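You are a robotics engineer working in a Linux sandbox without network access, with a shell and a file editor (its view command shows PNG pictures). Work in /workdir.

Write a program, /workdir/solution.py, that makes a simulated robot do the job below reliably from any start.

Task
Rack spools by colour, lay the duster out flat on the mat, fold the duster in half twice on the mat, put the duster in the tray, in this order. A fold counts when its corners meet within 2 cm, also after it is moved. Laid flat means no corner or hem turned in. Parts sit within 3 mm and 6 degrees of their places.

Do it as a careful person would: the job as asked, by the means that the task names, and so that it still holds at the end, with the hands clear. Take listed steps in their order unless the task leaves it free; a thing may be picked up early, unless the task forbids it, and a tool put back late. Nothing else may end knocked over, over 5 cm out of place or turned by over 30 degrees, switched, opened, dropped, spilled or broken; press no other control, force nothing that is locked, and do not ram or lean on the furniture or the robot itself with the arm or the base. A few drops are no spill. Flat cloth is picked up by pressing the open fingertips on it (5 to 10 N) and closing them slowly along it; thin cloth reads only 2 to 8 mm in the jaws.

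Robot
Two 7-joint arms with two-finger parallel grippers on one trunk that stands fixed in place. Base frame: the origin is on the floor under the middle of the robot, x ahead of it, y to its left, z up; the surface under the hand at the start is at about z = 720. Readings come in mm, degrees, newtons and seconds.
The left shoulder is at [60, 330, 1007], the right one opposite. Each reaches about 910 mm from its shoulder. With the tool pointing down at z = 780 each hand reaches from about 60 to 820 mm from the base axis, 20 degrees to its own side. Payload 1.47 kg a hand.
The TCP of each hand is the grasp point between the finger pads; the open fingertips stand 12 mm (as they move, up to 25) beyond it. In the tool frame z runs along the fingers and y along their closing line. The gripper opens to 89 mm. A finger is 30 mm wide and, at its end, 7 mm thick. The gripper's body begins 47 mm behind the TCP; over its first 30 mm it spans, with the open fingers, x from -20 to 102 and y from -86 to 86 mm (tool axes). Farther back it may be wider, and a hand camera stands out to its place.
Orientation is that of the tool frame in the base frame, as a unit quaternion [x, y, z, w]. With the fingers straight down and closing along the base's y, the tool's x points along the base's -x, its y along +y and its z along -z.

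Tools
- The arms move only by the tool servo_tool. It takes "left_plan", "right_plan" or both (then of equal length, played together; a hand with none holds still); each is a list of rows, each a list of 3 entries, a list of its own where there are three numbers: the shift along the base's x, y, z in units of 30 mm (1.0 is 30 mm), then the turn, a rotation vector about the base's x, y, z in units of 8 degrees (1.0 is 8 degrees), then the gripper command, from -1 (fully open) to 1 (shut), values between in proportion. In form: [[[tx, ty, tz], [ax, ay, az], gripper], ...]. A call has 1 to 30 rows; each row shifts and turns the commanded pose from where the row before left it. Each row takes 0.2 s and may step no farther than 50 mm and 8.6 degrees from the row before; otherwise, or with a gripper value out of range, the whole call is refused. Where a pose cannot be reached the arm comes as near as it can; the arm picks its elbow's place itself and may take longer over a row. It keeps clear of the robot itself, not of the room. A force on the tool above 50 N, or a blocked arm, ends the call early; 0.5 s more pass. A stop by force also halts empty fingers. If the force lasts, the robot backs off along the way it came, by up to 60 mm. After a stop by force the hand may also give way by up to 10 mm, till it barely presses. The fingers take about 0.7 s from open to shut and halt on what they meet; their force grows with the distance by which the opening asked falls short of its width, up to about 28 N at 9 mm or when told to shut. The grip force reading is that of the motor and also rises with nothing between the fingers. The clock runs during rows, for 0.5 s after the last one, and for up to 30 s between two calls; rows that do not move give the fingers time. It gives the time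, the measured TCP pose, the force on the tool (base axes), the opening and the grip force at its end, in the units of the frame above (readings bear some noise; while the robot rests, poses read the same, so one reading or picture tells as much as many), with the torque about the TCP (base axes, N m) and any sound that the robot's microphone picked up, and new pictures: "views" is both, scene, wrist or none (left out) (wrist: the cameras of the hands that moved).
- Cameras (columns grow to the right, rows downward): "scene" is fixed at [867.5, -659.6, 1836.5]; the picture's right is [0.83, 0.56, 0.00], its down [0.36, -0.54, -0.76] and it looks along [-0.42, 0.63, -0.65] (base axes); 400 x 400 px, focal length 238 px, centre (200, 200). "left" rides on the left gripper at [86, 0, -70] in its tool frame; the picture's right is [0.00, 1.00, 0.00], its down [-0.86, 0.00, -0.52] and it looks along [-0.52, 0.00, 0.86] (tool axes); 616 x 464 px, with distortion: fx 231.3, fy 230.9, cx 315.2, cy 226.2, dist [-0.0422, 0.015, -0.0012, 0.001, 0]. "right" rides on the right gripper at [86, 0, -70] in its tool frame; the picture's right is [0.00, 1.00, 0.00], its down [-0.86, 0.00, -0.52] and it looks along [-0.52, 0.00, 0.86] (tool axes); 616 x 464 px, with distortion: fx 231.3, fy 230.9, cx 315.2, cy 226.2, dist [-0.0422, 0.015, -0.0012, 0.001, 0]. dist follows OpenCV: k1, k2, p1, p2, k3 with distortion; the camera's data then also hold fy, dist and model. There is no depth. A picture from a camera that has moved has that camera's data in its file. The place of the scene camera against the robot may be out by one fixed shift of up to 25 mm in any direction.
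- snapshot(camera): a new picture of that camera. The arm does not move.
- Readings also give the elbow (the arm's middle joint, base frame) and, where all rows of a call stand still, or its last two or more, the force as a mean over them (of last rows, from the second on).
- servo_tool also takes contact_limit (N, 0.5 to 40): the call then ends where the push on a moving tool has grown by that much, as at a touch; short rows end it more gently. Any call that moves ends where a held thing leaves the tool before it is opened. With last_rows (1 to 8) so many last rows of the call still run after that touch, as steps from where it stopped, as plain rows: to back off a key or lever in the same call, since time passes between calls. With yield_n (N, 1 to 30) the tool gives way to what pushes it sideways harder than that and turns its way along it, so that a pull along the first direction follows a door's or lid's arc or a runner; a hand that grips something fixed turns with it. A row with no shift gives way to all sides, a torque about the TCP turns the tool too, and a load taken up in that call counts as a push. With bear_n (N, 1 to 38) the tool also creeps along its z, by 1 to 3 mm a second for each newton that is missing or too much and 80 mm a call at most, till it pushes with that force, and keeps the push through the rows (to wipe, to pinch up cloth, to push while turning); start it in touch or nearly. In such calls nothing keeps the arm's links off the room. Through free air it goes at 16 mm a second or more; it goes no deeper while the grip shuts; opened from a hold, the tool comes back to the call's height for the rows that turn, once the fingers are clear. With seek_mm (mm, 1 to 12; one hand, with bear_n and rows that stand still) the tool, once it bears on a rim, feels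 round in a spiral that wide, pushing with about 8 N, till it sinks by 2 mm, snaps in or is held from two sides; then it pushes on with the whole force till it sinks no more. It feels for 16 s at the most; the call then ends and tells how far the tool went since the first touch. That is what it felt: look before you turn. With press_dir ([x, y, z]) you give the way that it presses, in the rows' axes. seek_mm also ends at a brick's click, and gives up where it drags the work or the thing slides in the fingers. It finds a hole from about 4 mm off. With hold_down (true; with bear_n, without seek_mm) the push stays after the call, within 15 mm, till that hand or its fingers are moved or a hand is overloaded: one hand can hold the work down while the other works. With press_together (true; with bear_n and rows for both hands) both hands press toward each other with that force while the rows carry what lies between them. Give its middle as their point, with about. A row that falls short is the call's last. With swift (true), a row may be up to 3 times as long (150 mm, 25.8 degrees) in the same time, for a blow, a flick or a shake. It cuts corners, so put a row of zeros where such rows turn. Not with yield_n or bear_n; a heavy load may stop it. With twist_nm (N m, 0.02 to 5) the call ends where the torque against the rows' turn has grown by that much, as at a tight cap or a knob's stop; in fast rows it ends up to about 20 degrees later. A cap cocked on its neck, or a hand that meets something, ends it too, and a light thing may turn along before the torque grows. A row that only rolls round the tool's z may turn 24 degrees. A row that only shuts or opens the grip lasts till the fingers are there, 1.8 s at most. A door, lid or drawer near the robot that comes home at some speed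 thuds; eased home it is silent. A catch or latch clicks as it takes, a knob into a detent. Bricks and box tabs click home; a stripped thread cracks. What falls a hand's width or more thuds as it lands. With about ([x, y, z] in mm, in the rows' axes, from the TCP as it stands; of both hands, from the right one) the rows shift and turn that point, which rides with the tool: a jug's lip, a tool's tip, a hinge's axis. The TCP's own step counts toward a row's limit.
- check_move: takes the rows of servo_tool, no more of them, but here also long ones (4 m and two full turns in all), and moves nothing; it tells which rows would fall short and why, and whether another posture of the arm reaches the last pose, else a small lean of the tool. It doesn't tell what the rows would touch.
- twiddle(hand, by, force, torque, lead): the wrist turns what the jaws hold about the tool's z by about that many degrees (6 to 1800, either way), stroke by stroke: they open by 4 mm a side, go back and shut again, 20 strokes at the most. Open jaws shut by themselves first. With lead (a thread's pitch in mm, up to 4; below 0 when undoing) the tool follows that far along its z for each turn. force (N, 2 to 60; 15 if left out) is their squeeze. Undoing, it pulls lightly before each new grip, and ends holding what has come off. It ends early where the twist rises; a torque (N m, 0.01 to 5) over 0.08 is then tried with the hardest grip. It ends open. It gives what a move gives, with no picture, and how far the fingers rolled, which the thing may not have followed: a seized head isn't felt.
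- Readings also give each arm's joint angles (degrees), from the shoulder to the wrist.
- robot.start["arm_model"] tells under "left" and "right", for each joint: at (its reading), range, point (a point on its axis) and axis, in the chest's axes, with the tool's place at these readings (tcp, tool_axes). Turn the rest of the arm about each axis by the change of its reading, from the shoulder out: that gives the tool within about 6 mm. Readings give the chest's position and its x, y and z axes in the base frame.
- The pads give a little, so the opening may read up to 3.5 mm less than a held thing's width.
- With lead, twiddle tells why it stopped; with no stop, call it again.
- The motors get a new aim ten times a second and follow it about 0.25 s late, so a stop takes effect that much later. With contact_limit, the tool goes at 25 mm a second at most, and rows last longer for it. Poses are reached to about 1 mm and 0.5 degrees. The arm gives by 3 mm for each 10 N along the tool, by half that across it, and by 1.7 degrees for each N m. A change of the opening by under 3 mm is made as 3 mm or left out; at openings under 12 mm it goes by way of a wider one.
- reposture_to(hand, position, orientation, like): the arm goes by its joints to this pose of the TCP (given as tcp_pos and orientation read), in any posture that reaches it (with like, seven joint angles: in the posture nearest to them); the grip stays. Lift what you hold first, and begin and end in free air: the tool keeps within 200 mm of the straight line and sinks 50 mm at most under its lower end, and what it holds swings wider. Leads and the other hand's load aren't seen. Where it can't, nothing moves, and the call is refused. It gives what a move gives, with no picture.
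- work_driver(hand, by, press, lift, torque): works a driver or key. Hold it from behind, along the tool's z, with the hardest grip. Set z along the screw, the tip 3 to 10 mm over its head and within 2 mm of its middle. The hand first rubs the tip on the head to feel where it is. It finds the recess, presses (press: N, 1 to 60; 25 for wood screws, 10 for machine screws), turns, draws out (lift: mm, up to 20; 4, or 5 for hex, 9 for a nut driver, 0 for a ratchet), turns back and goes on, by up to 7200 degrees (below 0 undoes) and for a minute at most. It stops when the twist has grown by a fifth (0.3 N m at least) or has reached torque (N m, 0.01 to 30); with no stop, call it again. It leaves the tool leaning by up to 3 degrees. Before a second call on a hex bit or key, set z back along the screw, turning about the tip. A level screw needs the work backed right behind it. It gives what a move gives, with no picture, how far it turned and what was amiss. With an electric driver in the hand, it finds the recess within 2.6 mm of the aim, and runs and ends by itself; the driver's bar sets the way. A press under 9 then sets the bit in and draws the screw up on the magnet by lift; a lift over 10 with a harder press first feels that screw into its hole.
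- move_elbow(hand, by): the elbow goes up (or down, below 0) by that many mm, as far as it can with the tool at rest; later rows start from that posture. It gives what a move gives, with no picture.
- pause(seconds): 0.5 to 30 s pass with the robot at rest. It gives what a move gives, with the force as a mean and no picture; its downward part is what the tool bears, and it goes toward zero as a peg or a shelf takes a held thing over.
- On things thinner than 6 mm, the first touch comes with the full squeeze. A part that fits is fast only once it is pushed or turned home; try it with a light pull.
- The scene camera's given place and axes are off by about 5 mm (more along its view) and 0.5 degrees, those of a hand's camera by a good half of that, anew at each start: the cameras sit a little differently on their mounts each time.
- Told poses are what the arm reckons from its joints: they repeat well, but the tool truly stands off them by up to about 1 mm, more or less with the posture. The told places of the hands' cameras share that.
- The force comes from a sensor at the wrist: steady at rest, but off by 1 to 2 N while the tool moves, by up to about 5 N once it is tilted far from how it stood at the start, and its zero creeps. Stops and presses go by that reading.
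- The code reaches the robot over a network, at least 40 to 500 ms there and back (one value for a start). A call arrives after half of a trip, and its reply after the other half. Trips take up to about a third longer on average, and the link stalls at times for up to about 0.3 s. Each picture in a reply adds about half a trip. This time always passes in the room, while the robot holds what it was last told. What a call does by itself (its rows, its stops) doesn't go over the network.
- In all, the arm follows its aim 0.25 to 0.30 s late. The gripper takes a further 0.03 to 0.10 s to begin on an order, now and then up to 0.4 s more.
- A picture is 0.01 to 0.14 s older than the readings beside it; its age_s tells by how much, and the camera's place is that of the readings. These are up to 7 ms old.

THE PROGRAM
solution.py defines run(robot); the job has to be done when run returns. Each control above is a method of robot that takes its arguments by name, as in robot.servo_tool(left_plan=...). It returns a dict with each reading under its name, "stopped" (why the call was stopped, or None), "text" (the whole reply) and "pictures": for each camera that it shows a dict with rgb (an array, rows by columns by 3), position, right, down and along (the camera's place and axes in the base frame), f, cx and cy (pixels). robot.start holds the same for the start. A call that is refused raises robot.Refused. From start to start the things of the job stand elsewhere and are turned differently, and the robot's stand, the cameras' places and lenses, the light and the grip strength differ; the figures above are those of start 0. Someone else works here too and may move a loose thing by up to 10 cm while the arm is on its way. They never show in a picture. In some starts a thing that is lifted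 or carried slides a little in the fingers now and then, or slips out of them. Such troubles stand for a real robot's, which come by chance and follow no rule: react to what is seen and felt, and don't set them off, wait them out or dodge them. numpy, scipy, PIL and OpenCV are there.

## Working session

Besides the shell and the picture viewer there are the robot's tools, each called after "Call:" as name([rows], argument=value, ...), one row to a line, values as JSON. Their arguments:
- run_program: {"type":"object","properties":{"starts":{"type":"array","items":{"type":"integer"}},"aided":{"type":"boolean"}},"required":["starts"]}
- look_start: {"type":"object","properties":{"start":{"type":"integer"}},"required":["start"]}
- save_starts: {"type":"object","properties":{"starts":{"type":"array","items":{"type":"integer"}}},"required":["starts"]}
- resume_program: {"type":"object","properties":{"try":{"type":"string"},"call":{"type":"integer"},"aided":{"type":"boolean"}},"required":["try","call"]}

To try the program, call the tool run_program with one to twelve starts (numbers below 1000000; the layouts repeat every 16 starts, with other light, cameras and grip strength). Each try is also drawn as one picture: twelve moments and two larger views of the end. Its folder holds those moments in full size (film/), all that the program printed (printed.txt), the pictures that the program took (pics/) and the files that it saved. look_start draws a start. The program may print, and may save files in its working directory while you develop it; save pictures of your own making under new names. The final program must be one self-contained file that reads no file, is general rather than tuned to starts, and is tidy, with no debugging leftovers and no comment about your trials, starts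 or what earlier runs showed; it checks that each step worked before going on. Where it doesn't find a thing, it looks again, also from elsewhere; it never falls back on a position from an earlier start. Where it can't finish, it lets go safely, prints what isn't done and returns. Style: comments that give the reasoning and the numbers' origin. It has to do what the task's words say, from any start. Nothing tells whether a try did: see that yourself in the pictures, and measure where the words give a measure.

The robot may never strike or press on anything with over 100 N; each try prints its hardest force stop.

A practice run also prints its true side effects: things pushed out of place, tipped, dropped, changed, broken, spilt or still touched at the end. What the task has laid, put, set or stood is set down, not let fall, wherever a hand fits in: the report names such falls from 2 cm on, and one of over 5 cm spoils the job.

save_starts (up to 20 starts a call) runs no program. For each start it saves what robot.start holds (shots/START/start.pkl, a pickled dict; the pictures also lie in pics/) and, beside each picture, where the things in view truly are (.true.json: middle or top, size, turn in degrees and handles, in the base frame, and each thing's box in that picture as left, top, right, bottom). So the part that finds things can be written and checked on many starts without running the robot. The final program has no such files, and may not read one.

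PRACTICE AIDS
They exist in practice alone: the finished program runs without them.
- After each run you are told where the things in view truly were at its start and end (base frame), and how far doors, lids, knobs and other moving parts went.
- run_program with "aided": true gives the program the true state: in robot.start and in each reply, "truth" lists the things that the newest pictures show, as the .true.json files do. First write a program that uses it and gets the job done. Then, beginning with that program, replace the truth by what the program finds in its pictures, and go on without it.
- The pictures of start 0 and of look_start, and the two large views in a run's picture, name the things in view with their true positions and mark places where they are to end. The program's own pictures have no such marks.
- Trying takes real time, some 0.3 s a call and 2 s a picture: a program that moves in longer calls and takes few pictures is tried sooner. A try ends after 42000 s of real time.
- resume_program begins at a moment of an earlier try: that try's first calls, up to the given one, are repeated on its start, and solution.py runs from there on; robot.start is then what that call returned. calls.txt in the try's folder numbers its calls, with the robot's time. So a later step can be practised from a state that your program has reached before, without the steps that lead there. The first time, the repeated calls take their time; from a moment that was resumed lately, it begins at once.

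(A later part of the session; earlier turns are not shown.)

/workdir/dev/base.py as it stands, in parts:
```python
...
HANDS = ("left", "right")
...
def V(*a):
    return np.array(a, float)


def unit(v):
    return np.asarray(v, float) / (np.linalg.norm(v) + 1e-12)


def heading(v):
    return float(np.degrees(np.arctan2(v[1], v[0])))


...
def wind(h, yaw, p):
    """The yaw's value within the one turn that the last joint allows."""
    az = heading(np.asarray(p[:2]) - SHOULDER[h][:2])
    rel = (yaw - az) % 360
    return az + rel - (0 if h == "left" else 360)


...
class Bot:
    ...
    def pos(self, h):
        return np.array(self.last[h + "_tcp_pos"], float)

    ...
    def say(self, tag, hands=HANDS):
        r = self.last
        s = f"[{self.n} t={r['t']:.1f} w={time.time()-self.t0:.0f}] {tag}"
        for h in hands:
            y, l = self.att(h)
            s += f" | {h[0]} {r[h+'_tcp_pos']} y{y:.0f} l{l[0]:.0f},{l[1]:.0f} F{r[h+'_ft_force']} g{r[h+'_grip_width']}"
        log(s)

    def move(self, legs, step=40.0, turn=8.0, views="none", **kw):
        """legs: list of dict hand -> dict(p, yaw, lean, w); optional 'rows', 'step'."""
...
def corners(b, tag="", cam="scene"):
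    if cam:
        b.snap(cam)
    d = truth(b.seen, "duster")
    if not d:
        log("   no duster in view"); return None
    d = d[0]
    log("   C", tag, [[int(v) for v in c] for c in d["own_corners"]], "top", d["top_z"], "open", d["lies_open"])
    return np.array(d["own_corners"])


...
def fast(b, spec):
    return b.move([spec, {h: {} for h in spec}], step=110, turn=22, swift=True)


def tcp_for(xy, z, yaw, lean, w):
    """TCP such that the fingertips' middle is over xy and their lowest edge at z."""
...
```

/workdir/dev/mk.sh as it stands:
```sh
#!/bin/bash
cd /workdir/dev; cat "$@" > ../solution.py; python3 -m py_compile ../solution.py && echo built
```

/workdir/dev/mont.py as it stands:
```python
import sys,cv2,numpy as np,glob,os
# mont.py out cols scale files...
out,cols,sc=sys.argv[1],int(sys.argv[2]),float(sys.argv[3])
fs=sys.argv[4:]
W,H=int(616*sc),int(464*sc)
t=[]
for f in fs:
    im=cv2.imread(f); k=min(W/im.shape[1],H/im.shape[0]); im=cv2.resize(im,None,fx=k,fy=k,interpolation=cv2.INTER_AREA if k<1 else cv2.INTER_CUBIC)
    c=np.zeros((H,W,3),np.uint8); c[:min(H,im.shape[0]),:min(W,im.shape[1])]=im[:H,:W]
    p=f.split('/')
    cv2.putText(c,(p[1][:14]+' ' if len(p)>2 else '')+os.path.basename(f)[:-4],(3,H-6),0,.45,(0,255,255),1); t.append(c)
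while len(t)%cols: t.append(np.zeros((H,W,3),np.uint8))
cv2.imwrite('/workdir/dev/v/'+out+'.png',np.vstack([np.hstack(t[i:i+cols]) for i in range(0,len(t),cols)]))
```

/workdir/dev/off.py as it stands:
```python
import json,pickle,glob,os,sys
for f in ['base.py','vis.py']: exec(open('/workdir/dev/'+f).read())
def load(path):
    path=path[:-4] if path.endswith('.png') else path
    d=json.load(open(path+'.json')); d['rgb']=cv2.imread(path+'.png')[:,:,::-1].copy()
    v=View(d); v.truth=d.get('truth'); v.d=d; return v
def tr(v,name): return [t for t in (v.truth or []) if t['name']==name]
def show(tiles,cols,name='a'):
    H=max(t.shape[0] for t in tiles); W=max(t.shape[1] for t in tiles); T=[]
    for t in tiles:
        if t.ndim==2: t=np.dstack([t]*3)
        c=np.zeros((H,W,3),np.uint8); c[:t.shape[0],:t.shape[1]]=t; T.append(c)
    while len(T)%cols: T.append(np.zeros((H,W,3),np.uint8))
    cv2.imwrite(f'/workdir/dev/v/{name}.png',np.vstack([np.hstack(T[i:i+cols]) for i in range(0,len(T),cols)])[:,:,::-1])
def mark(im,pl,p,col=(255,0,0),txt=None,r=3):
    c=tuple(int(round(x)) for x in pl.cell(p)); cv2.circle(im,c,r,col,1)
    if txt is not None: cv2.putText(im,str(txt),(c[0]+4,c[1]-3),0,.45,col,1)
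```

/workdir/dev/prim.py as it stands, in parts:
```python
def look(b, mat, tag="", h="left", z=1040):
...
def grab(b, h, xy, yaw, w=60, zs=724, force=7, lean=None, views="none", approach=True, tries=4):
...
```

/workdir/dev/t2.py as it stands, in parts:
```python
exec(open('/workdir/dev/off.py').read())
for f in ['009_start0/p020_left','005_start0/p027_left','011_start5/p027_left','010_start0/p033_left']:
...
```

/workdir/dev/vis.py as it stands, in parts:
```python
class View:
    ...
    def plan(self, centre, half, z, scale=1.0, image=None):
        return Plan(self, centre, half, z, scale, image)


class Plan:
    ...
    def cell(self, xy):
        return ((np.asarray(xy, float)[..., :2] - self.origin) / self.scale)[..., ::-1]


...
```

View /workdir/dev/v/a.png

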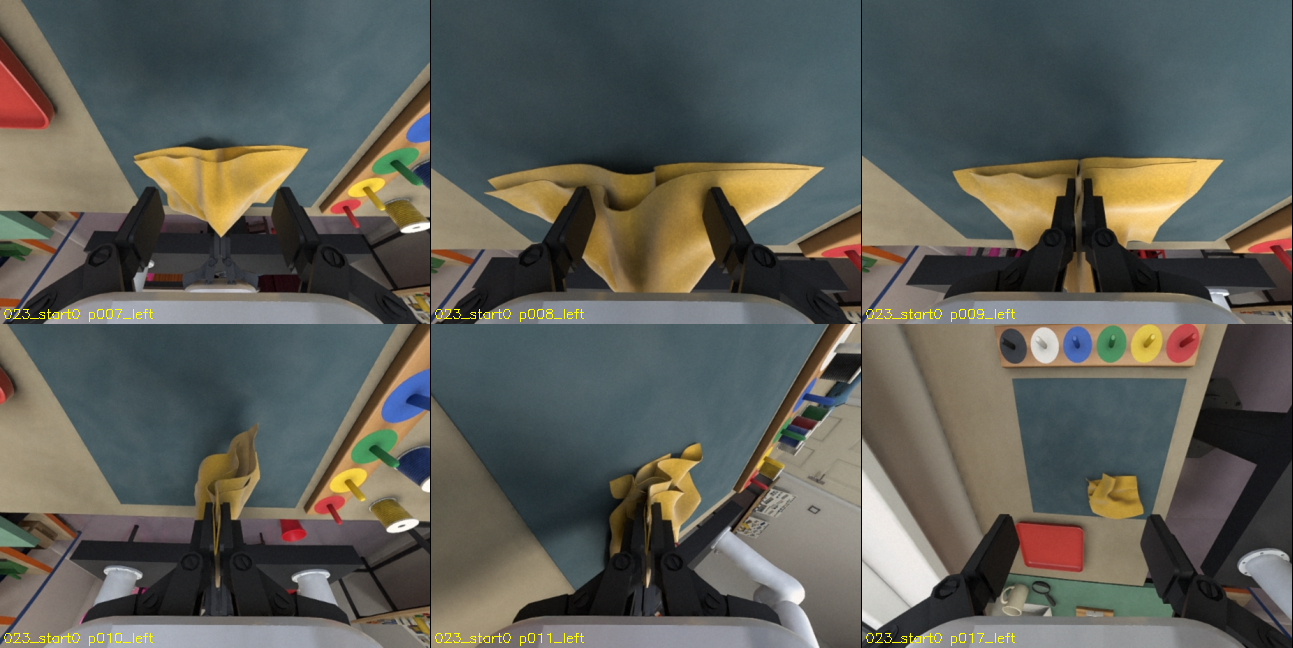

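```bash
cd /workdir; tail -18 runs/023_start0/calls.txt | tr '\n' ';'; cat > dev/e15.py <<'EOF'


def run(robot):
    b = Bot(robot)
    mat = V(600, 25, 723)
    L, R = HANDS
    c = corners(b, "start", "left")[:, :2]
    a, e = (c[0] + c[1]) / 2, (c[2] + c[3]) / 2
    v = unit(a - e); u = V(v[1], -v[0])
    hem = (a + e) / 2; crease = hem - u * 148
    yaw = {R: heading(u), L: heading(u) + 180}
    fast(b, {L: dict(p=V(*(hem + u * 50), 850), yaw=yaw[L], w=70, lean=-u * 28)})
    grab(b, R, crease + u * 17, yaw[R], 58, zs=725, lean=u * 15)
    b.move({R: dict(p=tcp_for(crease + u * 12, 724 + 75, yaw[R], u * 0, 0), lean=u * 0)}, step=15); b.say("up", [R])
    corners(b, "up", L)
    far = hem - u * 40
    b.move([{L: dict(p=tcp_for(far + u * 25, 780, yaw[L], -u * 28, 70))}, {L: dict(p=tcp_for(far, 733, yaw[L], -u * 28, 70)), "step": 15}], views="wrist"); b.say("astride")
    b.move([{L: dict(w=0, p=tcp_for(far, 733, yaw[L], -u * 28, 0)), "rows": 2}], views="wrist"); b.say("shut")
    apart = {R: u * 15, L: -u * 8}
    src = {R: crease + u * 17, L: crease + u * 118}
    def at(dy, z, lean):
        return {h: dict(p=tcp_for(src[h] + v * dy, z, yaw[h], apart[h] - v * lean, 0), lean=apart[h] - v * lean) for h in HANDS}
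    b.move([at(0, 724 + 80, 0)], step=20, views="wrist"); b.say("level")
    b.move([at(-40, 724 + 130, 0)], step=20, views="wrist"); b.say("top")
    corners(b, "top", None)
    b.move([at(-40 + 115 * np.sin(a) + 10 * a, 733 + 115 * np.cos(a), 0) for a in np.radians(np.arange(15, 91, 15))], step=20, views="wrist"); b.say("down")
    corners(b, "down", None)
    b.move([{h: dict(w=30) for h in HANDS}, {h: {} for h in HANDS}]); b.say("open")
    b.move([{h: dict(d=V(*(v * 55), 10)) for h in HANDS}], step=10); b.say("swept")
    b.move({h: dict(d=V(0, 0, 100)) for h in HANDS})
    fast(b, {R: dict(p=V(450, -300, 950), lean=(0, 0))})
    look(b, mat, "fold2")
EOF
dev/mk.sh base.py vis.py prim.py e15.py
```

```text
109 224.2 s snapshot;110 224.4 s snapshot;111 226.6 s servo_tool;112 228.7 s servo_tool;113 230.2 s servo_tool;114 239.1 s servo_tool;115 241.0 s servo_tool;116 241.2 s snapshot;117 243.2 s servo_tool;118 289.6 s servo_tool;119 291.9 s servo_tool;120 295.4 s servo_tool;121 297.9 s servo_tool;122 299.0 s servo_tool;123 300.5 s servo_tool;124 303.2 s servo_tool;125 305.7 s servo_tool;126 305.9 s snapshot;built
```

Call:
resume_program(try="021_start0", call=109, aided=true)

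```text
start 0: the program ran to its end; ended at 262 s after 18 calls; force stops 0; side effects: none; picture: runs/024_start0/film.png
truly, at the start (base frame, mm): spool middle [555.0, -374.0, 746.0], turned -101.0 degrees; spool middle [434.0, -334.0, 746.0], turned -98.0 degrees; spool middle [573.0, -455.0, 746.0], turned 7.0 degrees; spool middle [548.0, -297.0, 746.0], turned 128.0 degrees; spool middle [487.0, -427.0, 746.0], turned 179.0 degrees; spool middle [679.0, -333.0, 746.0], turned 95.0 degrees; duster middle [516.0, 349.0, 737.0], its own corners [[547.0, 467.0, 721.0], [516.0, 372.0, 720.0], [438.0, 277.0, 721.0], [550.0, 338.0, 721.0]], 26% lying open; mat top [600.0, 25.0, 723.0], turned -90.0 degrees; duster tray top [730.0, 350.0, 724.0], turned -90.0 degrees; spool rack middle [605.0, -205.0, 749.0], turned -90.0 degrees
truly, at the end (base frame, mm): spool middle [555.0, -374.0, 746.0], turned -101.0 degrees; spool middle [434.0, -334.0, 746.0], turned -98.0 degrees; spool middle [573.0, -455.0, 746.0], turned 7.0 degrees; spool middle [548.0, -297.0, 746.0], turned 128.0 degrees; spool middle [487.0, -427.0, 746.0], turned 179.0 degrees; spool middle [679.0, -333.0, 746.0], turned 95.0 degrees; duster middle [518.0, 153.0, 733.0], its own corners [[594.0, 165.0, 724.0], [592.0, 118.0, 724.0], [597.0, 85.0, 728.0], [590.0, 88.0, 729.0]], 25% lying open; mat top [600.0, 25.0, 723.0], turned -90.0 degrees; duster tray top [730.0, 350.0, 724.0], turned -90.0 degrees; spool rack middle [605.0, -205.0, 749.0], turned -90.0 degrees; blue shorts middle [604.0, -748.0, 740.0], its own corners (two of the hem, then the upper outer ends) [[666.0, -824.0, 751.0], [566.0, -755.0, 721.0], [669.0, -736.0, 722.0], [642.0, -843.0, 730.0]],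 the middle of its top edge [714.0, -804.0, 723.0], 25% lying open
```

```bash
cd /workdir; cut -c1-200 runs/024*/log.txt; python3 dev/mont.py a 4 0.62 $(ls runs/024*/p[0-9]*_left.png | tail -7) $(ls runs/024*/p[0-9]*_right.png | tail -2 | head -1)
```

```text
   C start [[594, 185, 728], [591, 184, 724], [602, -90, 724], [602, -91, 725]] top 730.0 open 0.52
   ! 2 left hand out of reach, approached as far as the arm can: row 4 (row 4: the arm is stretched; short by 19.0 mm and 9.0 degrees)
[5 t=239.6 w=36] grab w58 F7 | r [465.1, 46.1, 752.3] y2 l15,1 F[-0.6, 2.8, 7.9] g8.0
[6 t=241.3 w=42] up | r [459.7, 37.8, 818.8] y2 l-0,-0 F[0.0, 0.5, -0.4] g2.1
   C up [[553, 159, 729], [555, 161, 724], [572, -74, 724], [569, -69, 725]] top 809.0 open 0.39
[8 t=244.1 w=53] astride | l [566.5, 45.4, 756.8] y143 l-14,-2 F[-0.1, 0.1, 0.3] g70.0 | r [460.1, 37.5, 819.0] y2 l-0,-1 F[-0.1, 0.4, -0.3] g2.1
[9 t=245.3 w=59] shut | l [568.6, 44.9, 763.6] y143 l-14,-2 F[-3.3, -1.0, 1.7] g3.1 | r [461.4, 37.7, 818.9] y2 l-0,-0 F[2.9, 1.1, -1.7] g2.4
[10 t=247.0 w=69] level | l [572.7, 47.5, 832.2] y143 l-8,-0 F[-0.3, -0.2, 0.2] g3.1 | r [458.8, 42.5, 833.5] y2 l15,0 F[0.8, 0.4, 0.2] g2.4
[11 t=249.0 w=80] top | l [571.8, 6.5, 880.9] y143 l-8,-0 F[0.0, 0.2, -0.3] g3.1 | r [460.9, 2.4, 883.1] y2 l15,0 F[0.2, 0.1, -0.1] g2.4
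   C top [[593, 35, 764], [589, 15, 752], [597, -1, 745], [596, -3, 762]] top 890.0 open 0.11
[12 t=252.3 w=98] down | l [567.6, 136.0, 762.1] y143 l-8,-0 F[-0.9, -0.1, 1.9] g3.1 | r [456.6, 133.4, 763.1] y2 l15,1 F[0.5, 0.6, 2.1] g2.4
   C down [[594, 158, 724], [592, 119, 723], [580, 63, 728], [539, 53, 724]] top 772.0 open 0.21
[13 t=254.1 w=107] open | l [567.3, 136.2, 761.0] y143 l-8,-0 F[-0.1, -0.1, 0.0] g30.1 | r [456.5, 132.1, 761.8] y2 l15,1 F[0.3, 0.5, 0.1] g30.4
[14 t=256.0 w=115] swept | l [566.0, 191.4, 771.7] y143 l-8,-0 F[0.0, -0.1, 0.1] g30.1 | r [454.2, 187.4, 771.3] y2 l15,1 F[0.2, 0.8, 0.1] g30.4
   C fold2 [[594, 165, 724], [592, 118, 724], [597, 85, 728], [590, 88, 729]] top 767.0 open 0.25
```

View /workdir/dev/v/a.png

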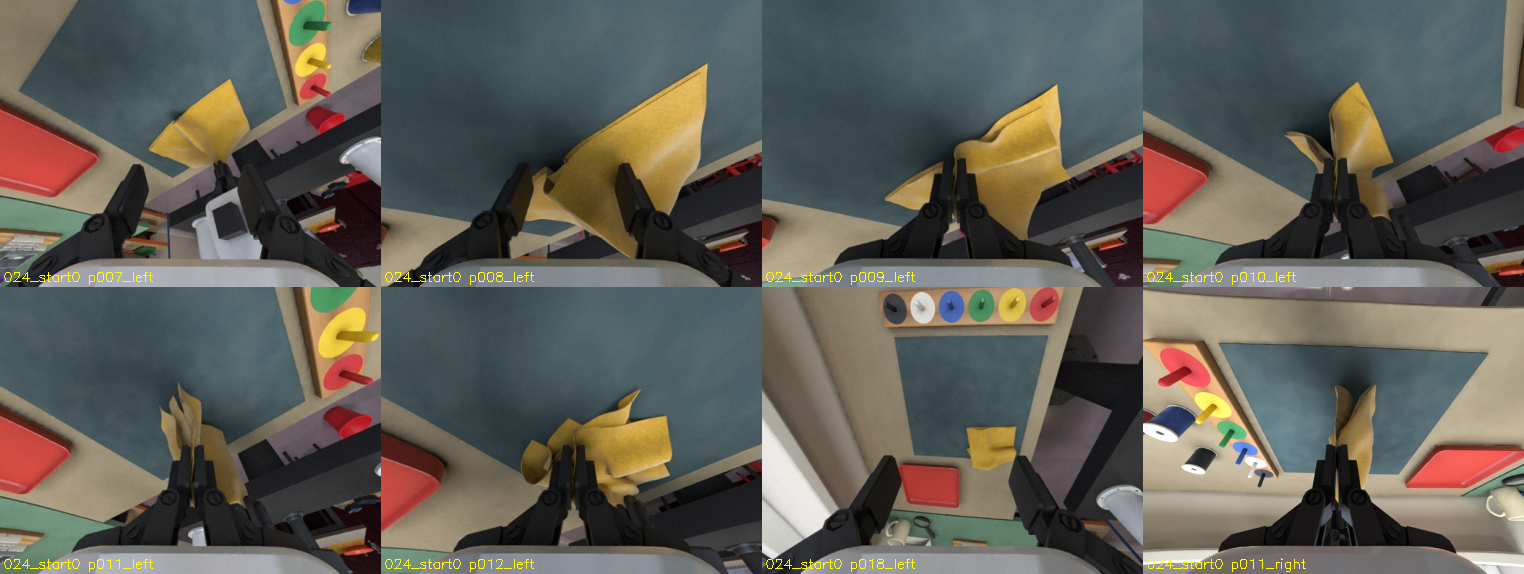

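```bash
cd /workdir
cat > dev/e14.py <<'EOF'


def run(robot):
    b = Bot(robot)
    mat = V(600, 25, 723)
    L, R = HANDS
    c = corners(b, "start", "left")[:, :2]
    u = unit(c[0] - c[1] + c[3] - c[2]); v = V(-u[1], u[0])
    w = 60
    src = {L: (c[0] + c[3]) / 2 - u * 12, R: (c[2] + c[1]) / 2 + u * 14}
    yaw = {L: heading(u) + 180, R: heading(u)}
    lean = {L: u * 16, R: u * 8}
    fast(b, {h: dict(p=tcp_for(src[h], 800, yaw[h], lean[h], w), yaw=wind(h, yaw[h], src[h]), w=w, lean=lean[h]) for h in HANDS})
    for h in (R, L):
        grab(b, h, src[h], yaw[h], w, approach=False, lean=lean[h])
    def at(dy, z, dx=-25):
        return {h: dict(p=tcp_for(src[h] + v * dy + u * dx, z, yaw[h], lean[h], 0)) for h in HANDS}
    b.move([at(0, 724 + 110, 0), at(-110, 724 + 125)], step=20, views="wrist"); b.say("top")
    corners(b, "top", None)
    b.move([at(-110 + 110 * np.sin(a) + 25 * a, 731 + 112 * np.cos(a)) for a in np.radians(np.arange(15, 91, 15))], step=20, views="wrist"); b.say("down")
    corners(b, "down", None)
    b.move([{h: dict(w=30) for h in HANDS}, {h: {} for h in HANDS}], views="wrist"); b.say("open")
    corners(b, "open", None)
    b.move([{h: dict(d=V(*(v * 60), 12)) for h in HANDS}], step=10, views="wrist"); b.say("swept")
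    b.move({h: dict(d=V(0, 0, 100)) for h in HANDS})
    fast(b, {R: dict(p=V(450, -300, 950), lean=(0, 0))})
    look(b, mat, "fold1")
EOF
dev/mk.sh base.py vis.py prim.py e14.py
```

```text
built
```

Call:
resume_program(try="015_start0", call=96, aided=true)

```text
start 0: the program ran to its end; ended at 237 s after 14 calls; force stops 0; side effects: none; picture: runs/025_start0/film.png
truly, at the start (base frame, mm): spool middle [555.0, -374.0, 746.0], turned -101.0 degrees; spool middle [434.0, -334.0, 746.0], turned -98.0 degrees; spool middle [573.0, -455.0, 746.0], turned 7.0 degrees; spool middle [548.0, -297.0, 746.0], turned 128.0 degrees; spool middle [487.0, -427.0, 746.0], turned 179.0 degrees; spool middle [679.0, -333.0, 746.0], turned 95.0 degrees; duster middle [516.0, 349.0, 737.0], its own corners [[547.0, 467.0, 721.0], [516.0, 372.0, 720.0], [438.0, 277.0, 721.0], [550.0, 338.0, 721.0]], 26% lying open; mat top [600.0, 25.0, 723.0], turned -90.0 degrees; duster tray top [730.0, 350.0, 724.0], turned -90.0 degrees; spool rack middle [605.0, -205.0, 749.0], turned -90.0 degrees
truly, at the end (base frame, mm): spool middle [555.0, -374.0, 746.0], turned -101.0 degrees; spool middle [434.0, -334.0, 746.0], turned -98.0 degrees; spool middle [573.0, -455.0, 746.0], turned 7.0 degrees; spool middle [548.0, -297.0, 746.0], turned 128.0 degrees; spool middle [487.0, -427.0, 746.0], turned 179.0 degrees; spool middle [679.0, -333.0, 746.0], turned 95.0 degrees; duster middle [602.0, 52.0, 726.0], its own corners [[759.0, 27.0, 724.0], [468.0, -24.0, 724.0], [460.0, -34.0, 724.0], [748.0, -5.0, 724.0]], 52% lying open; mat top [600.0, 25.0, 723.0], turned -90.0 degrees; duster tray top [730.0, 350.0, 724.0], turned -90.0 degrees; spool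 rack middle [605.0, -205.0, 749.0], turned -90.0 degrees; blue shorts middle [604.0, -748.0, 740.0], its own corners (two of the hem, then the upper outer ends) [[666.0, -824.0, 751.0], [566.0, -755.0, 721.0], [669.0, -736.0, 722.0], [642.0, -843.0, 730.0]], the middle of its top edge [714.0, -804.0, 723.0], 25% lying open
```

```bash
cd /workdir; cut -c1-200 runs/025*/log.txt; python3 dev/mont.py a 3 0.55 $(ls runs/025*/p[0-9]*_left.png | tail -3)
```

```text
   C start [[766, 194, 724], [470, 181, 729], [477, -95, 724], [772, -82, 724]] top 730.0 open 1.0
[4 t=209.6 w=27] grab w60 F7 | r [487.0, 44.7, 750.8] y3 l8,0 F[-0.1, 0.6, 7.1] g2.4
[6 t=219.7 w=59] grab w60 F7 | l [753.8, 52.2, 752.9] y183 l17,0 F[1.3, -2.5, 7.9] g6.6
[7 t=222.8 w=71] top | l [727.1, -52.5, 869.0] y183 l16,1 F[1.0, -0.8, -0.7] g2.4 | r [462.7, -69.1, 871.8] y3 l8,0 F[0.0, 0.5, -0.4] g2.4
   C top [[758, -50, 747], [466, -56, 725], [460, -64, 724], [741, -54, 733]] top 861.0 open 0.14
[8 t=226.1 w=83] down | l [723.8, 92.9, 764.1] y183 l16,1 F[-1.6, -0.6, 4.0] g2.4 | r [457.1, 83.0, 761.2] y3 l8,0 F[0.0, 1.0, 3.5] g2.4
   C down [[759, 27, 724], [468, -24, 724], [460, -35, 724], [748, -5, 724]] top 756.0 open 0.45
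[9 t=228.6 w=91] open | l [722.7, 93.2, 764.7] y183 l16,1 F[0.7, -1.0, -0.5] g30.4 | r [457.2, 83.2, 762.3] y3 l8,0 F[0.2, 0.3, 0.0] g30.4
   C open [[759, 27, 724], [468, -24, 724], [460, -34, 724], [748, -5, 724]] top 761.0 open 0.48
[10 t=231.0 w=98] swept | l [720.6, 152.5, 772.6] y183 l16,1 F[0.8, -1.0, -0.3] g30.4 | r [454.7, 141.4, 770.7] y3 l8,0 F[0.4, 0.2, 0.0] g30.4
   C fold1 [[759, 27, 724], [468, -24, 724], [460, -34, 724], [748, -5, 724]] top 746.0 open 0.52
```

View /workdir/dev/v/a.png

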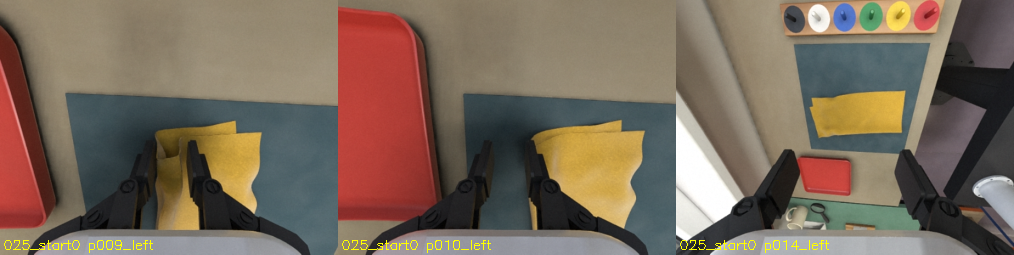

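```bash
cd /workdir; cat > dev/zoom.py <<'EOF'
exec(open('/workdir/dev/off.py').read())
# zoom.py half files : enhanced top view w/ 20mm ticks
hf=float(sys.argv[1]); T=[]
for f in sys.argv[2:]:
    v=load(f); d=tr(v,'duster')[0]; c=np.array(d['centre'][:2]); pl=v.plan(c,hf,725,hf/230); im=pl.rgb.copy()
    g=cv2.cvtColor(im,cv2.COLOR_RGB2GRAY).astype(np.float32); e=g-cv2.GaussianBlur(g,(0,0),8)
    im=np.clip(im+1.5*e[...,None],0,255).astype(np.uint8)
    for x in range(200,900,20):
        r=int(pl.cell((x,0))[1]); cv2.line(im,(0,r),(12 if x%100==0 else 6,r),(255,0,0),1)
        if x%100==0: cv2.putText(im,str(x),(14,r+4),0,.4,(255,0,0),1)
    for y in range(-400,700,20):
        q=int(pl.cell((0,y))[0]); cv2.line(im,(q,0),(q,12 if y%100==0 else 6),(255,0,0),1)
        if y%100==0: cv2.putText(im,str(y),(q-10,24),0,.4,(255,0,0),1)
    for i,cc in enumerate(d['own_corners']): mark(im,pl,cc,txt=i)
    T.append(im)
show(T,min(3,len(T)))
EOF
python3 dev/zoom.py 180 runs/025_start0/p014_left.png runs/021_start0/p013_left.png
```

```text
(no output)
```

View /workdir/dev/v/a.png

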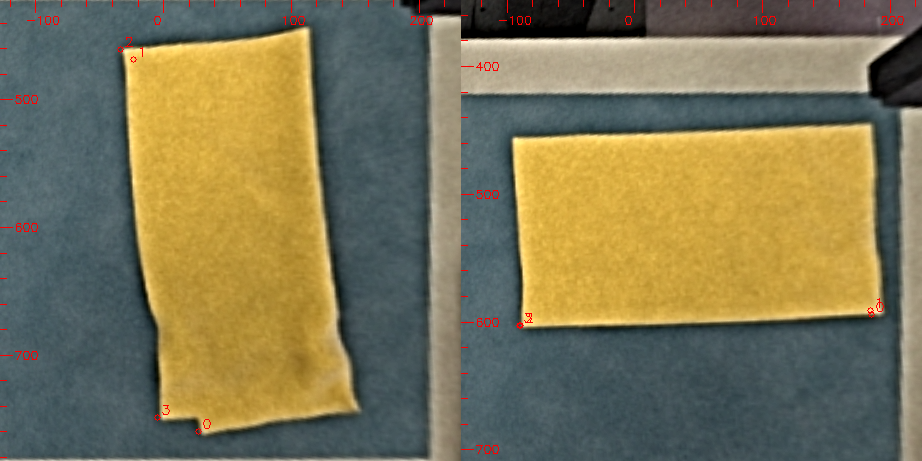

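```bash
cd /workdir; cat > dev/e16.py <<'EOF'


def run(robot):
    b = Bot(robot)
    mat = V(600, 25, 723)
    L, R = HANDS
    c = corners(b, "start", "left")[:, :2]
    u = unit(c[0] - c[1] + c[3] - c[2]); v = V(-u[1], u[0])
    fast(b, {L: dict(p=V(520, 300, 900))})
    h, w = R, 72
    xy, yaw = (c[2] + c[1]) / 2 + u * 10, heading(u) + 180
    yw = wind(h, yaw, xy)
    fast(b, {h: dict(p=tcp_for(xy, 790, yw, (0, 0), w), yaw=yw, lean=(0, 0), w=w)})
    b.move([{h: dict(p=tcp_for(xy, 736, yw, (0, 0), w))}, {h: dict(p=tcp_for(xy, 725, yw, (0, 0), w)), "step": 8}])
    b.move([{h: {}, "rows": 3}], bear_n=7, views="wrist"); b.say("pressed", [h]); corners(b, "", None)
    for w in (63, 54, 45, 36, 24, 12, 0):
        b.move([{h: dict(w=w)}], bear_n=7, views="wrist"); b.say(f"w{w}", [h]); corners(b, "", None)
EOF
dev/mk.sh base.py vis.py prim.py e16.py; cat > dev/crop.py <<'EOF'
import sys,cv2,numpy as np,os
# crop.py cols x0 y0 x1 y1 scale files
cols=int(sys.argv[1]); x0,y0,x1,y1=map(int,sys.argv[2:6]); k=float(sys.argv[6]); T=[]
for f in sys.argv[7:]:
    im=cv2.resize(cv2.imread(f)[y0:y1,x0:x1],None,fx=k,fy=k,interpolation=cv2.INTER_CUBIC); cv2.putText(im,os.path.basename(f)[:4],(3,14),0,.45,(0,0,255),1); T.append(im)
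while len(T)%cols: T.append(T[0]*0)
cv2.imwrite('/workdir/dev/v/a.png',np.vstack([np.hstack(T[i:i+cols]) for i in range(0,len(T),cols)]))
EOF
```

```text
built
```

Call:
resume_program(try="015_start0", call=96, aided=true)

```text
start 0: the program ran to its end; ended at 216 s after 12 calls; force stops 0; side effects: duster is still touched; picture: runs/026_start0/film.png
truly, at the start (base frame, mm): spool middle [555.0, -374.0, 746.0], turned -101.0 degrees; spool middle [434.0, -334.0, 746.0], turned -98.0 degrees; spool middle [573.0, -455.0, 746.0], turned 7.0 degrees; spool middle [548.0, -297.0, 746.0], turned 128.0 degrees; spool middle [487.0, -427.0, 746.0], turned 179.0 degrees; spool middle [679.0, -333.0, 746.0], turned 95.0 degrees; duster middle [516.0, 349.0, 737.0], its own corners [[547.0, 467.0, 721.0], [516.0, 372.0, 720.0], [438.0, 277.0, 721.0], [550.0, 338.0, 721.0]], 26% lying open; mat top [600.0, 25.0, 723.0], turned -90.0 degrees; duster tray top [730.0, 350.0, 724.0], turned -90.0 degrees; spool rack middle [605.0, -205.0, 749.0], turned -90.0 degrees
truly, at the end (base frame, mm): spool middle [555.0, -374.0, 746.0], turned -101.0 degrees; spool middle [434.0, -334.0, 746.0], turned -98.0 degrees; spool middle [573.0, -455.0, 746.0], turned 7.0 degrees; spool middle [548.0, -297.0, 746.0], turned 128.0 degrees; spool middle [487.0, -427.0, 746.0], turned 179.0 degrees; spool middle [679.0, -333.0, 746.0], turned 95.0 degrees; duster middle [619.0, 55.0, 725.0], its own corners [[763.0, 196.0, 724.0], [467.0, 167.0, 730.0], [466.0, -59.0, 724.0], [762.0, -83.0, 724.0]], 94% lying open; mat top [600.0, 25.0, 723.0], turned -90.0 degrees; duster tray top [730.0, 350.0, 724.0], turned -90.0 degrees; spool rack middle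 [605.0, -205.0, 749.0], turned -90.0 degrees; tray middle [730.0, 350.0, 731.0], turned -90.0 degrees
```

```bash
cd /workdir; cut -c1-200 runs/026*/log.txt; python3 dev/crop.py 4 195 140 435 320 1.6 $(ls runs/026*/p[0-9]*_right.png | tail -8)
```

```text
   C start [[766, 194, 724], [470, 181, 729], [477, -95, 724], [772, -82, 724]] top 730.0 open 1.0
[5 t=202.6 w=9] pressed | r [484.0, 43.9, 742.3] y-178 l0,-0 F[-3.3, -2.2, 8.5] g73.1
   C  [[766, 194, 724], [470, 181, 730], [477, -95, 724], [772, -82, 724]] top 730.0 open 1.0
[6 t=203.9 w=12] w63 | r [484.7, 43.7, 744.6] y-178 l0,0 F[-1.9, -2.3, 10.3] g65.1
   C  [[766, 194, 724], [470, 180, 729], [475, -91, 724], [772, -82, 724]] top 730.0 open 1.0
[7 t=205.1 w=15] w54 | r [485.6, 44.8, 746.6] y-177 l0,0 F[-0.7, -0.9, 9.1] g54.9
   C  [[766, 194, 724], [469, 176, 730], [474, -86, 724], [772, -82, 724]] top 735.0 open 1.0
[8 t=206.3 w=18] w45 | r [486.0, 44.7, 748.0] y-177 l1,0 F[0.9, -0.2, 7.1] g45.5
   C  [[765, 195, 724], [468, 172, 729], [473, -82, 724], [771, -82, 724]] top 737.0 open 0.99
[9 t=207.5 w=20] w36 | r [486.6, 42.4, 749.0] y-178 l0,0 F[0.0, -2.9, 9.5] g37.1
   C  [[763, 196, 724], [467, 168, 729], [472, -80, 724], [771, -83, 724]] top 738.0 open 0.98
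[10 t=209.0 w=24] w24 | r [486.3, 43.2, 749.7] y-178 l0,0 F[-0.4, -2.0, 8.7] g25.2
   C  [[763, 196, 724], [467, 167, 729], [470, -73, 724], [768, -83, 724]] top 737.0 open 0.97
[11 t=210.2 w=28] w12 | r [485.8, 42.5, 749.9] y-178 l0,0 F[-0.1, -2.1, 7.9] g10.5
   C  [[763, 196, 724], [467, 167, 730], [466, -63, 724], [763, -83, 724]] top 742.0 open 0.94
[12 t=216.1 w=43] w0 | r [486.0, 42.0, 749.5] y-178 l0,0 F[0.1, -3.3, 6.8] g2.4
   C  [[763, 196, 724], [467, 167, 730], [466, -59, 724], [762, -83, 724]] top 743.0 open 0.94
```

View /workdir/dev/v/a.png

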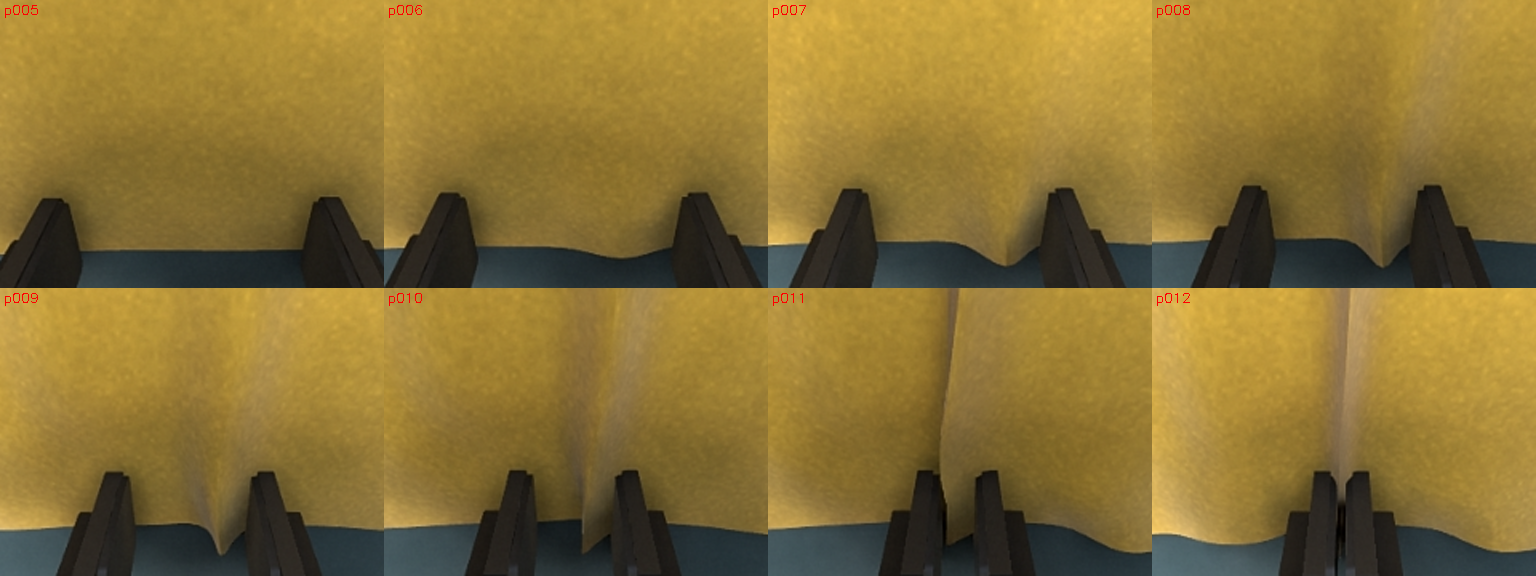

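```bash
cd /workdir
cat >> dev/prim.py <<'EOF'


def nip(b, spec, w=48, zs=724, force=7, views="none", approach=True):
    """spec: hand -> (xy of the lowest fingertip edge, yaw, lean)"""
    hs = list(spec)
    at = {h: (wind(h, spec[h][1], spec[h][0]), np.array(spec[h][2], float)) for h in hs}
    xy = {h: spec[h][0] + unit(at[h][1]) * 15 * min(1, np.linalg.norm(at[h][1]) / 8) for h in hs}
    if approach:
        fast(b, {h: dict(p=tcp_for(xy[h], zs + 70, *at[h], w), yaw=at[h][0], lean=at[h][1], w=w) for h in hs})
    b.move([{h: dict(p=tcp_for(xy[h], zs + 12, *at[h], w), yaw=at[h][0], lean=at[h][1], w=w) for h in hs}, {**{h: dict(p=tcp_for(xy[h], zs + 1.5, *at[h], w)) for h in hs}, "step": 8}])
    b.move([{**{h: {} for h in hs}, "rows": 2}, {**{h: dict(w=18) for h in hs}, "rows": 3}, {h: dict(w=0) for h in hs}], bear_n=force, views=views)
    b.say(f"nip w{w}", hs)
EOF
cat > dev/e14.py <<'EOF'


def run(robot):
    b = Bot(robot)
    mat = V(600, 25, 723)
    L, R = HANDS
    c = corners(b, "start", "left")[:, :2]
    u = unit(c[0] - c[1] + c[3] - c[2]); v = V(-u[1], u[0])
    yaw = {L: heading(u) + 180, R: heading(u)}
    lean = {L: u * 14, R: u * 0}
    nip(b, {L: ((c[0] + c[3]) / 2 - u * 22, yaw[L], lean[L]), R: ((c[2] + c[1]) / 2 + u * 12, yaw[R], lean[R])}, views="wrist")
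    corners(b, "nip", None)
    p0 = {h: b.pos(h) for h in HANDS}
    def at(dy, z, dx=-25):
        return {h: dict(p=p0[h] + V(*(v * dy + u * dx), z)) for h in HANDS}
    b.move([at(0, 110, 0), at(-110, 130)], step=20, views="wrist"); b.say("top")
    corners(b, "top", None)
    b.move([at(-110 + 110 * np.sin(a) + 25 * a, 11 + 115 * np.cos(a)) for a in np.radians(np.arange(15, 91, 15))], step=20); b.say("down")
    corners(b, "down", None)
    b.move([{h: dict(w=30) for h in HANDS}, {h: {} for h in HANDS}]); b.say("open")
    b.move([{h: dict(d=V(*(v * 50), 0)) for h in HANDS}, {h: dict(d=V(0, 0, 100)) for h in HANDS}], step=15); b.say("swept")
    fast(b, {R: dict(p=V(450, -300, 950), lean=(0, 0))})
    look(b, mat, "fold1")
EOF
dev/mk.sh base.py vis.py prim.py e14.py
```

```text
built
```

Call:
resume_program(try="015_start0", call=96, aided=true)

```text
start 0: the program ran to its end; ended at 223 s after 11 calls; force stops 0; side effects: none; picture: runs/027_start0/film.png
truly, at the start (base frame, mm): spool middle [555.0, -374.0, 746.0], turned -101.0 degrees; spool middle [434.0, -334.0, 746.0], turned -98.0 degrees; spool middle [573.0, -455.0, 746.0], turned 7.0 degrees; spool middle [548.0, -297.0, 746.0], turned 128.0 degrees; spool middle [487.0, -427.0, 746.0], turned 179.0 degrees; spool middle [679.0, -333.0, 746.0], turned 95.0 degrees; duster middle [516.0, 349.0, 737.0], its own corners [[547.0, 467.0, 721.0], [516.0, 372.0, 720.0], [438.0, 277.0, 721.0], [550.0, 338.0, 721.0]], 26% lying open; mat top [600.0, 25.0, 723.0], turned -90.0 degrees; duster tray top [730.0, 350.0, 724.0], turned -90.0 degrees; spool rack middle [605.0, -205.0, 749.0], turned -90.0 degrees
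truly, at the end (base frame, mm): spool middle [555.0, -374.0, 746.0], turned -101.0 degrees; spool middle [434.0, -334.0, 746.0], turned -98.0 degrees; spool middle [573.0, -455.0, 746.0], turned 7.0 degrees; spool middle [548.0, -297.0, 746.0], turned 128.0 degrees; spool middle [487.0, -427.0, 746.0], turned 179.0 degrees; spool middle [679.0, -333.0, 746.0], turned 95.0 degrees; duster middle [599.0, 46.0, 725.0], its own corners [[750.0, -9.0, 724.0], [455.0, -26.0, 724.0], [454.0, -30.0, 727.0], [748.0, -14.0, 724.0]], 52% lying open; mat top [600.0, 25.0, 723.0], turned -90.0 degrees; duster tray top [730.0, 350.0, 724.0], turned -90.0 degrees; spool rack middle [605.0, -205.0, 749.0], turned -90.0 degrees; blue shorts middle [604.0, -748.0, 740.0], its own corners (two of the hem, then the upper outer ends) [[666.0, -824.0, 751.0], [566.0, -755.0, 721.0], [669.0, -736.0, 722.0], [642.0, -843.0, 730.0]], the middle of its top edge [714.0, -804.0, 723.0], 25% lying open
```

```bash
cd /workdir; cut -c1-200 runs/027*/log.txt; python3 dev/mont.py a 3 0.6 runs/027*/p004_left.png runs/027*/p004_right.png $(ls runs/027*/p[0-9]*_left.png | tail -1)
```

```text
   C start [[766, 194, 724], [470, 181, 729], [477, -95, 724], [772, -82, 724]] top 730.0 open 1.0
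[4 t=207.2 w=26] nip w48 | l [760.1, 54.0, 751.5] y183 l15,0 F[-0.4, -0.7, 7.4] g2.4 | r [487.6, 45.7, 749.3] y3 l0,0 F[0.5, 0.9, 7.8] g2.4
   C nip [[769, 176, 724], [472, 166, 730], [477, -77, 724], [774, -67, 724]] top 740.0 open 0.9
   ! 5 left hand out of reach, approached as far as the arm can: row 11 (row 11: the arm is stretched; short by 10.0 mm and 0.0 degrees)
[5 t=210.3 w=37] top | l [741.3, -27.2, 868.0] y183 l14,1 F[0.3, -1.1, -0.8] g2.4 | r [468.6, -49.4, 870.1] y3 l-0,-0 F[0.1, 0.4, -0.1] g2.4
   C top [[749, 1, 724], [459, -21, 726], [453, -46, 724], [746, -2, 724]] top 860.0 open 0.11
[6 t=213.5 w=47] down | l [733.8, 91.5, 764.3] y183 l14,0 F[0.8, -1.0, 3.3] g2.4 | r [461.2, 85.1, 761.4] y3 l-0,0 F[0.4, 1.8, 2.3] g2.4
   C down [[749, 1, 724], [459, -21, 726], [453, -46, 724], [746, -2, 724]] top 860.0 open 0.11
[7 t=215.0 w=51] open | l [733.1, 92.8, 762.2] y183 l14,0 F[0.8, -0.9, -0.5] g30.4 | r [461.6, 83.8, 760.8] y3 l-0,0 F[0.0, 0.6, -0.2] g30.4
[8 t=218.0 w=56] swept | l [731.3, 142.9, 863.0] y183 l14,0 F[0.7, -0.9, -0.5] g30.4 | r [460.2, 133.4, 861.1] y3 l-0,0 F[0.2, 0.2, -0.2] g30.4
   C fold1 [[750, -9, 724], [455, -26, 724], [454, -30, 727], [748, -14, 724]] top 737.0 open 0.52
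```

View /workdir/dev/v/a.png

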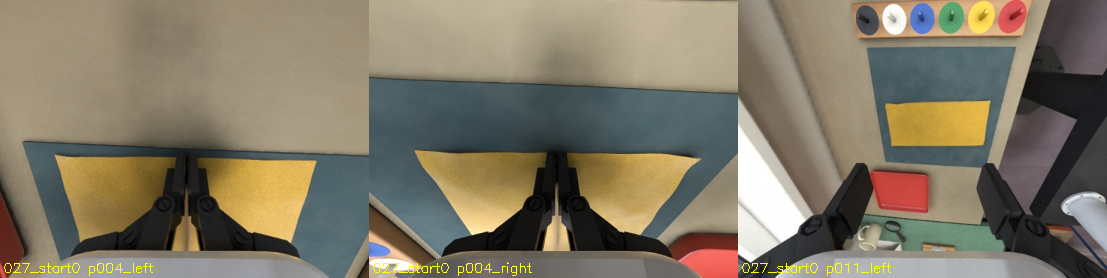

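```bash
cd /workdir
cat > dev/e17.py <<'EOF'


def run(robot):
    b = Bot(robot)
    mat = V(600, 25, 723)
    L, R = HANDS
    c = corners(b, "start", "left")[:, :2]
    a, e = (c[0] + c[3]) / 2, (c[2] + c[1]) / 2
    u = unit(a - e); v = V(-u[1], u[0])
    hem = (c[0] + c[1]) / 2; crease = hem + v * 135
    yaw = {R: wind(R, heading(v), hem), L: wind(L, heading(-v), hem)}
    lean = {R: v * 15, L: -v * 10}
    w = 50
    fast(b, {L: dict(p=tcp_for(crease, 800, yaw[L], lean[L], w), yaw=yaw[L], lean=lean[L], w=w), R: dict(p=tcp_for(hem, 800, yaw[R], lean[R], w), yaw=yaw[R], lean=lean[R], w=w)})
    b.move([{R: dict(p=tcp_for(hem + v * 19, 738, yaw[R], lean[R], w))}, {R: dict(p=tcp_for(hem + v * 19, 727, yaw[R], lean[R], w)), "step": 8}], views="wrist")
    b.move([{R: {}, "rows": 2}, {R: dict(d=V(*(v * 22), 0)), "step": 8}], bear_n=3); b.say("peeled", [R])
    b.move([{R: dict(d=V(0, 0, 15))}, {R: dict(d=V(*(-v * 20), 0))}], views="wrist")
    corners(b, "peeled", None)
    nip(b, {R: (hem + v * 4, yaw[R], lean[R]), L: (crease - v * 3, yaw[L], lean[L])}, w=w, views="wrist", approach=False)
    corners(b, "nip", None)
    p0 = {h: b.pos(h) for h in HANDS}
    def at(dx, z):
        return {h: dict(p=p0[h] + V(*(u * dx), z)) for h in HANDS}
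    b.move([at(0, 60)], step=20, views="wrist"); b.say("half")
    b.move([at(0, 120), at(20, 140)], step=20, views="wrist"); b.say("top")
    corners(b, "top", None)
    b.move([at(20 - 120 * np.sin(a) - 28 * a, 12 + 125 * np.cos(a)) for a in np.radians(np.arange(15, 91, 15))], step=20, views="wrist"); b.say("down")
    corners(b, "down", None)
    b.move([{h: dict(w=30) for h in HANDS}, {h: {} for h in HANDS}]); b.say("open")
    b.move([{h: dict(d=V(*(-u * 50), 0)) for h in HANDS}, {h: dict(d=V(0, 0, 100)) for h in HANDS}], step=15); b.say("swept")
    fast(b, {R: dict(p=V(450, -300, 950), lean=(0, 0))})
    look(b, mat, "fold2")
EOF
dev/mk.sh base.py vis.py prim.py e17.py
```

```text
built
```

Call:
resume_program(try="027_start0", call=107, aided=true)

```text
start 0: the program ran to its end; ended at 257 s after 15 calls; force stops 0; side effects: none; picture: runs/028_start0/film.png
truly, at the start (base frame, mm): spool middle [555.0, -374.0, 746.0], turned -101.0 degrees; spool middle [434.0, -334.0, 746.0], turned -98.0 degrees; spool middle [573.0, -455.0, 746.0], turned 7.0 degrees; spool middle [548.0, -297.0, 746.0], turned 128.0 degrees; spool middle [487.0, -427.0, 746.0], turned 179.0 degrees; spool middle [679.0, -333.0, 746.0], turned 95.0 degrees; duster middle [516.0, 349.0, 737.0], its own corners [[547.0, 467.0, 721.0], [516.0, 372.0, 720.0], [438.0, 277.0, 721.0], [550.0, 338.0, 721.0]], 26% lying open; mat top [600.0, 25.0, 723.0], turned -90.0 degrees; duster tray top [730.0, 350.0, 724.0], turned -90.0 degrees; spool rack middle [605.0, -205.0, 749.0], turned -90.0 degrees
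truly, at the end (base frame, mm): spool middle [555.0, -374.0, 746.0], turned -101.0 degrees; spool middle [434.0, -334.0, 746.0], turned -98.0 degrees; spool middle [573.0, -455.0, 746.0], turned 7.0 degrees; spool middle [548.0, -297.0, 746.0], turned 128.0 degrees; spool middle [487.0, -427.0, 746.0], turned 179.0 degrees; spool middle [679.0, -333.0, 746.0], turned 95.0 degrees; duster middle [489.0, 46.0, 734.0], its own corners [[579.0, -18.0, 724.0], [549.0, -9.0, 724.0], [515.0, -19.0, 724.0], [552.0, -17.0, 725.0]], 26% lying open; mat top [600.0, 25.0, 723.0], turned -90.0 degrees; duster tray top [730.0, 350.0, 724.0], turned -90.0 degrees; spool rack middle [605.0, -205.0, 749.0], turned -90.0 degrees; blue shorts middle [604.0, -748.0, 740.0], its own corners (two of the hem, then the upper outer ends) [[666.0, -824.0, 751.0], [566.0, -755.0, 721.0], [669.0, -736.0, 722.0], [642.0, -843.0, 730.0]], the middle of its top edge [714.0, -804.0, 723.0], 25% lying open
```

```bash
cd /workdir; cut -c1-200 runs/028*/log.txt; python3 dev/crop.py 4 115 60 515 340 0.95 $(ls runs/028*/p[0-9]*_right.png | tail -6) $(ls runs/028*/p[0-9]*_left.png | tail -2)
```

```text
   C start [[750, -9, 724], [455, -26, 724], [454, -30, 727], [748, -14, 724]] top 737.0 open 0.52
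[4 t=229.7 w=9] peeled | r [599.8, 17.9, 750.6] y-267 l-1,15 F[-0.9, -0.6, 2.8] g48.3
   C peeled [[751, -9, 724], [455, -26, 724], [459, -25, 727], [743, -7, 725]] top 734.0 open 0.52
[7 t=240.2 w=50] nip w50 | r [602.4, -1.3, 751.6] y-267 l-0,15 F[-0.7, 1.0, 6.5] g2.8 | l [597.4, 100.9, 750.9] y273 l1,-10 F[-0.9, -0.4, 8.4] g2.1
   C nip [[735, -15, 724], [476, -17, 724], [480, -17, 729], [724, -8, 725]] top 748.0 open 0.42
[8 t=241.8 w=58] half | l [595.3, 101.5, 805.4] y273 l1,-10 F[0.5, -1.3, -0.1] g2.1 | r [601.5, -2.6, 806.0] y-267 l-1,15 F[-0.2, 1.2, -0.3] g2.8
[9 t=243.9 w=67] top | l [617.4, 102.9, 890.7] y273 l1,-10 F[0.5, -0.4, -0.2] g2.1 | r [622.1, -0.5, 891.3] y-267 l-1,15 F[0.1, 0.7, -0.3] g2.8
   C top [[651, -23, 736], [607, -22, 737], [597, -13, 741], [646, -8, 748]] top 884.0 open 0.13
[10 t=247.3 w=83] down | l [454.2, 92.5, 763.8] y273 l0,-10 F[0.0, 0.0, 0.6] g2.1 | r [458.7, -8.7, 764.0] y-267 l-1,15 F[0.0, 0.3, 0.8] g2.8
   C down [[589, -25, 724], [550, -10, 725], [515, -19, 724], [577, -11, 725]] top 759.0 open 0.27
[11 t=249.0 w=89] open | l [453.7, 93.2, 763.2] y273 l1,-10 F[0.4, -0.1, 0.2] g30.1 | r [459.0, -9.0, 764.2] y-267 l-1,15 F[0.1, 0.5, 0.2] g29.7
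[12 t=251.9 w=95] swept | l [403.8, 90.5, 863.3] y273 l1,-10 F[0.4, -0.3, 0.0] g30.1 | r [409.3, -12.4, 864.3] y-267 l-1,15 F[-0.4, 0.1, -0.1] g30.1
   C fold2 [[579, -18, 724], [549, -9, 724], [515, -19, 724], [552, -17, 725]] top 757.0 open 0.26
```

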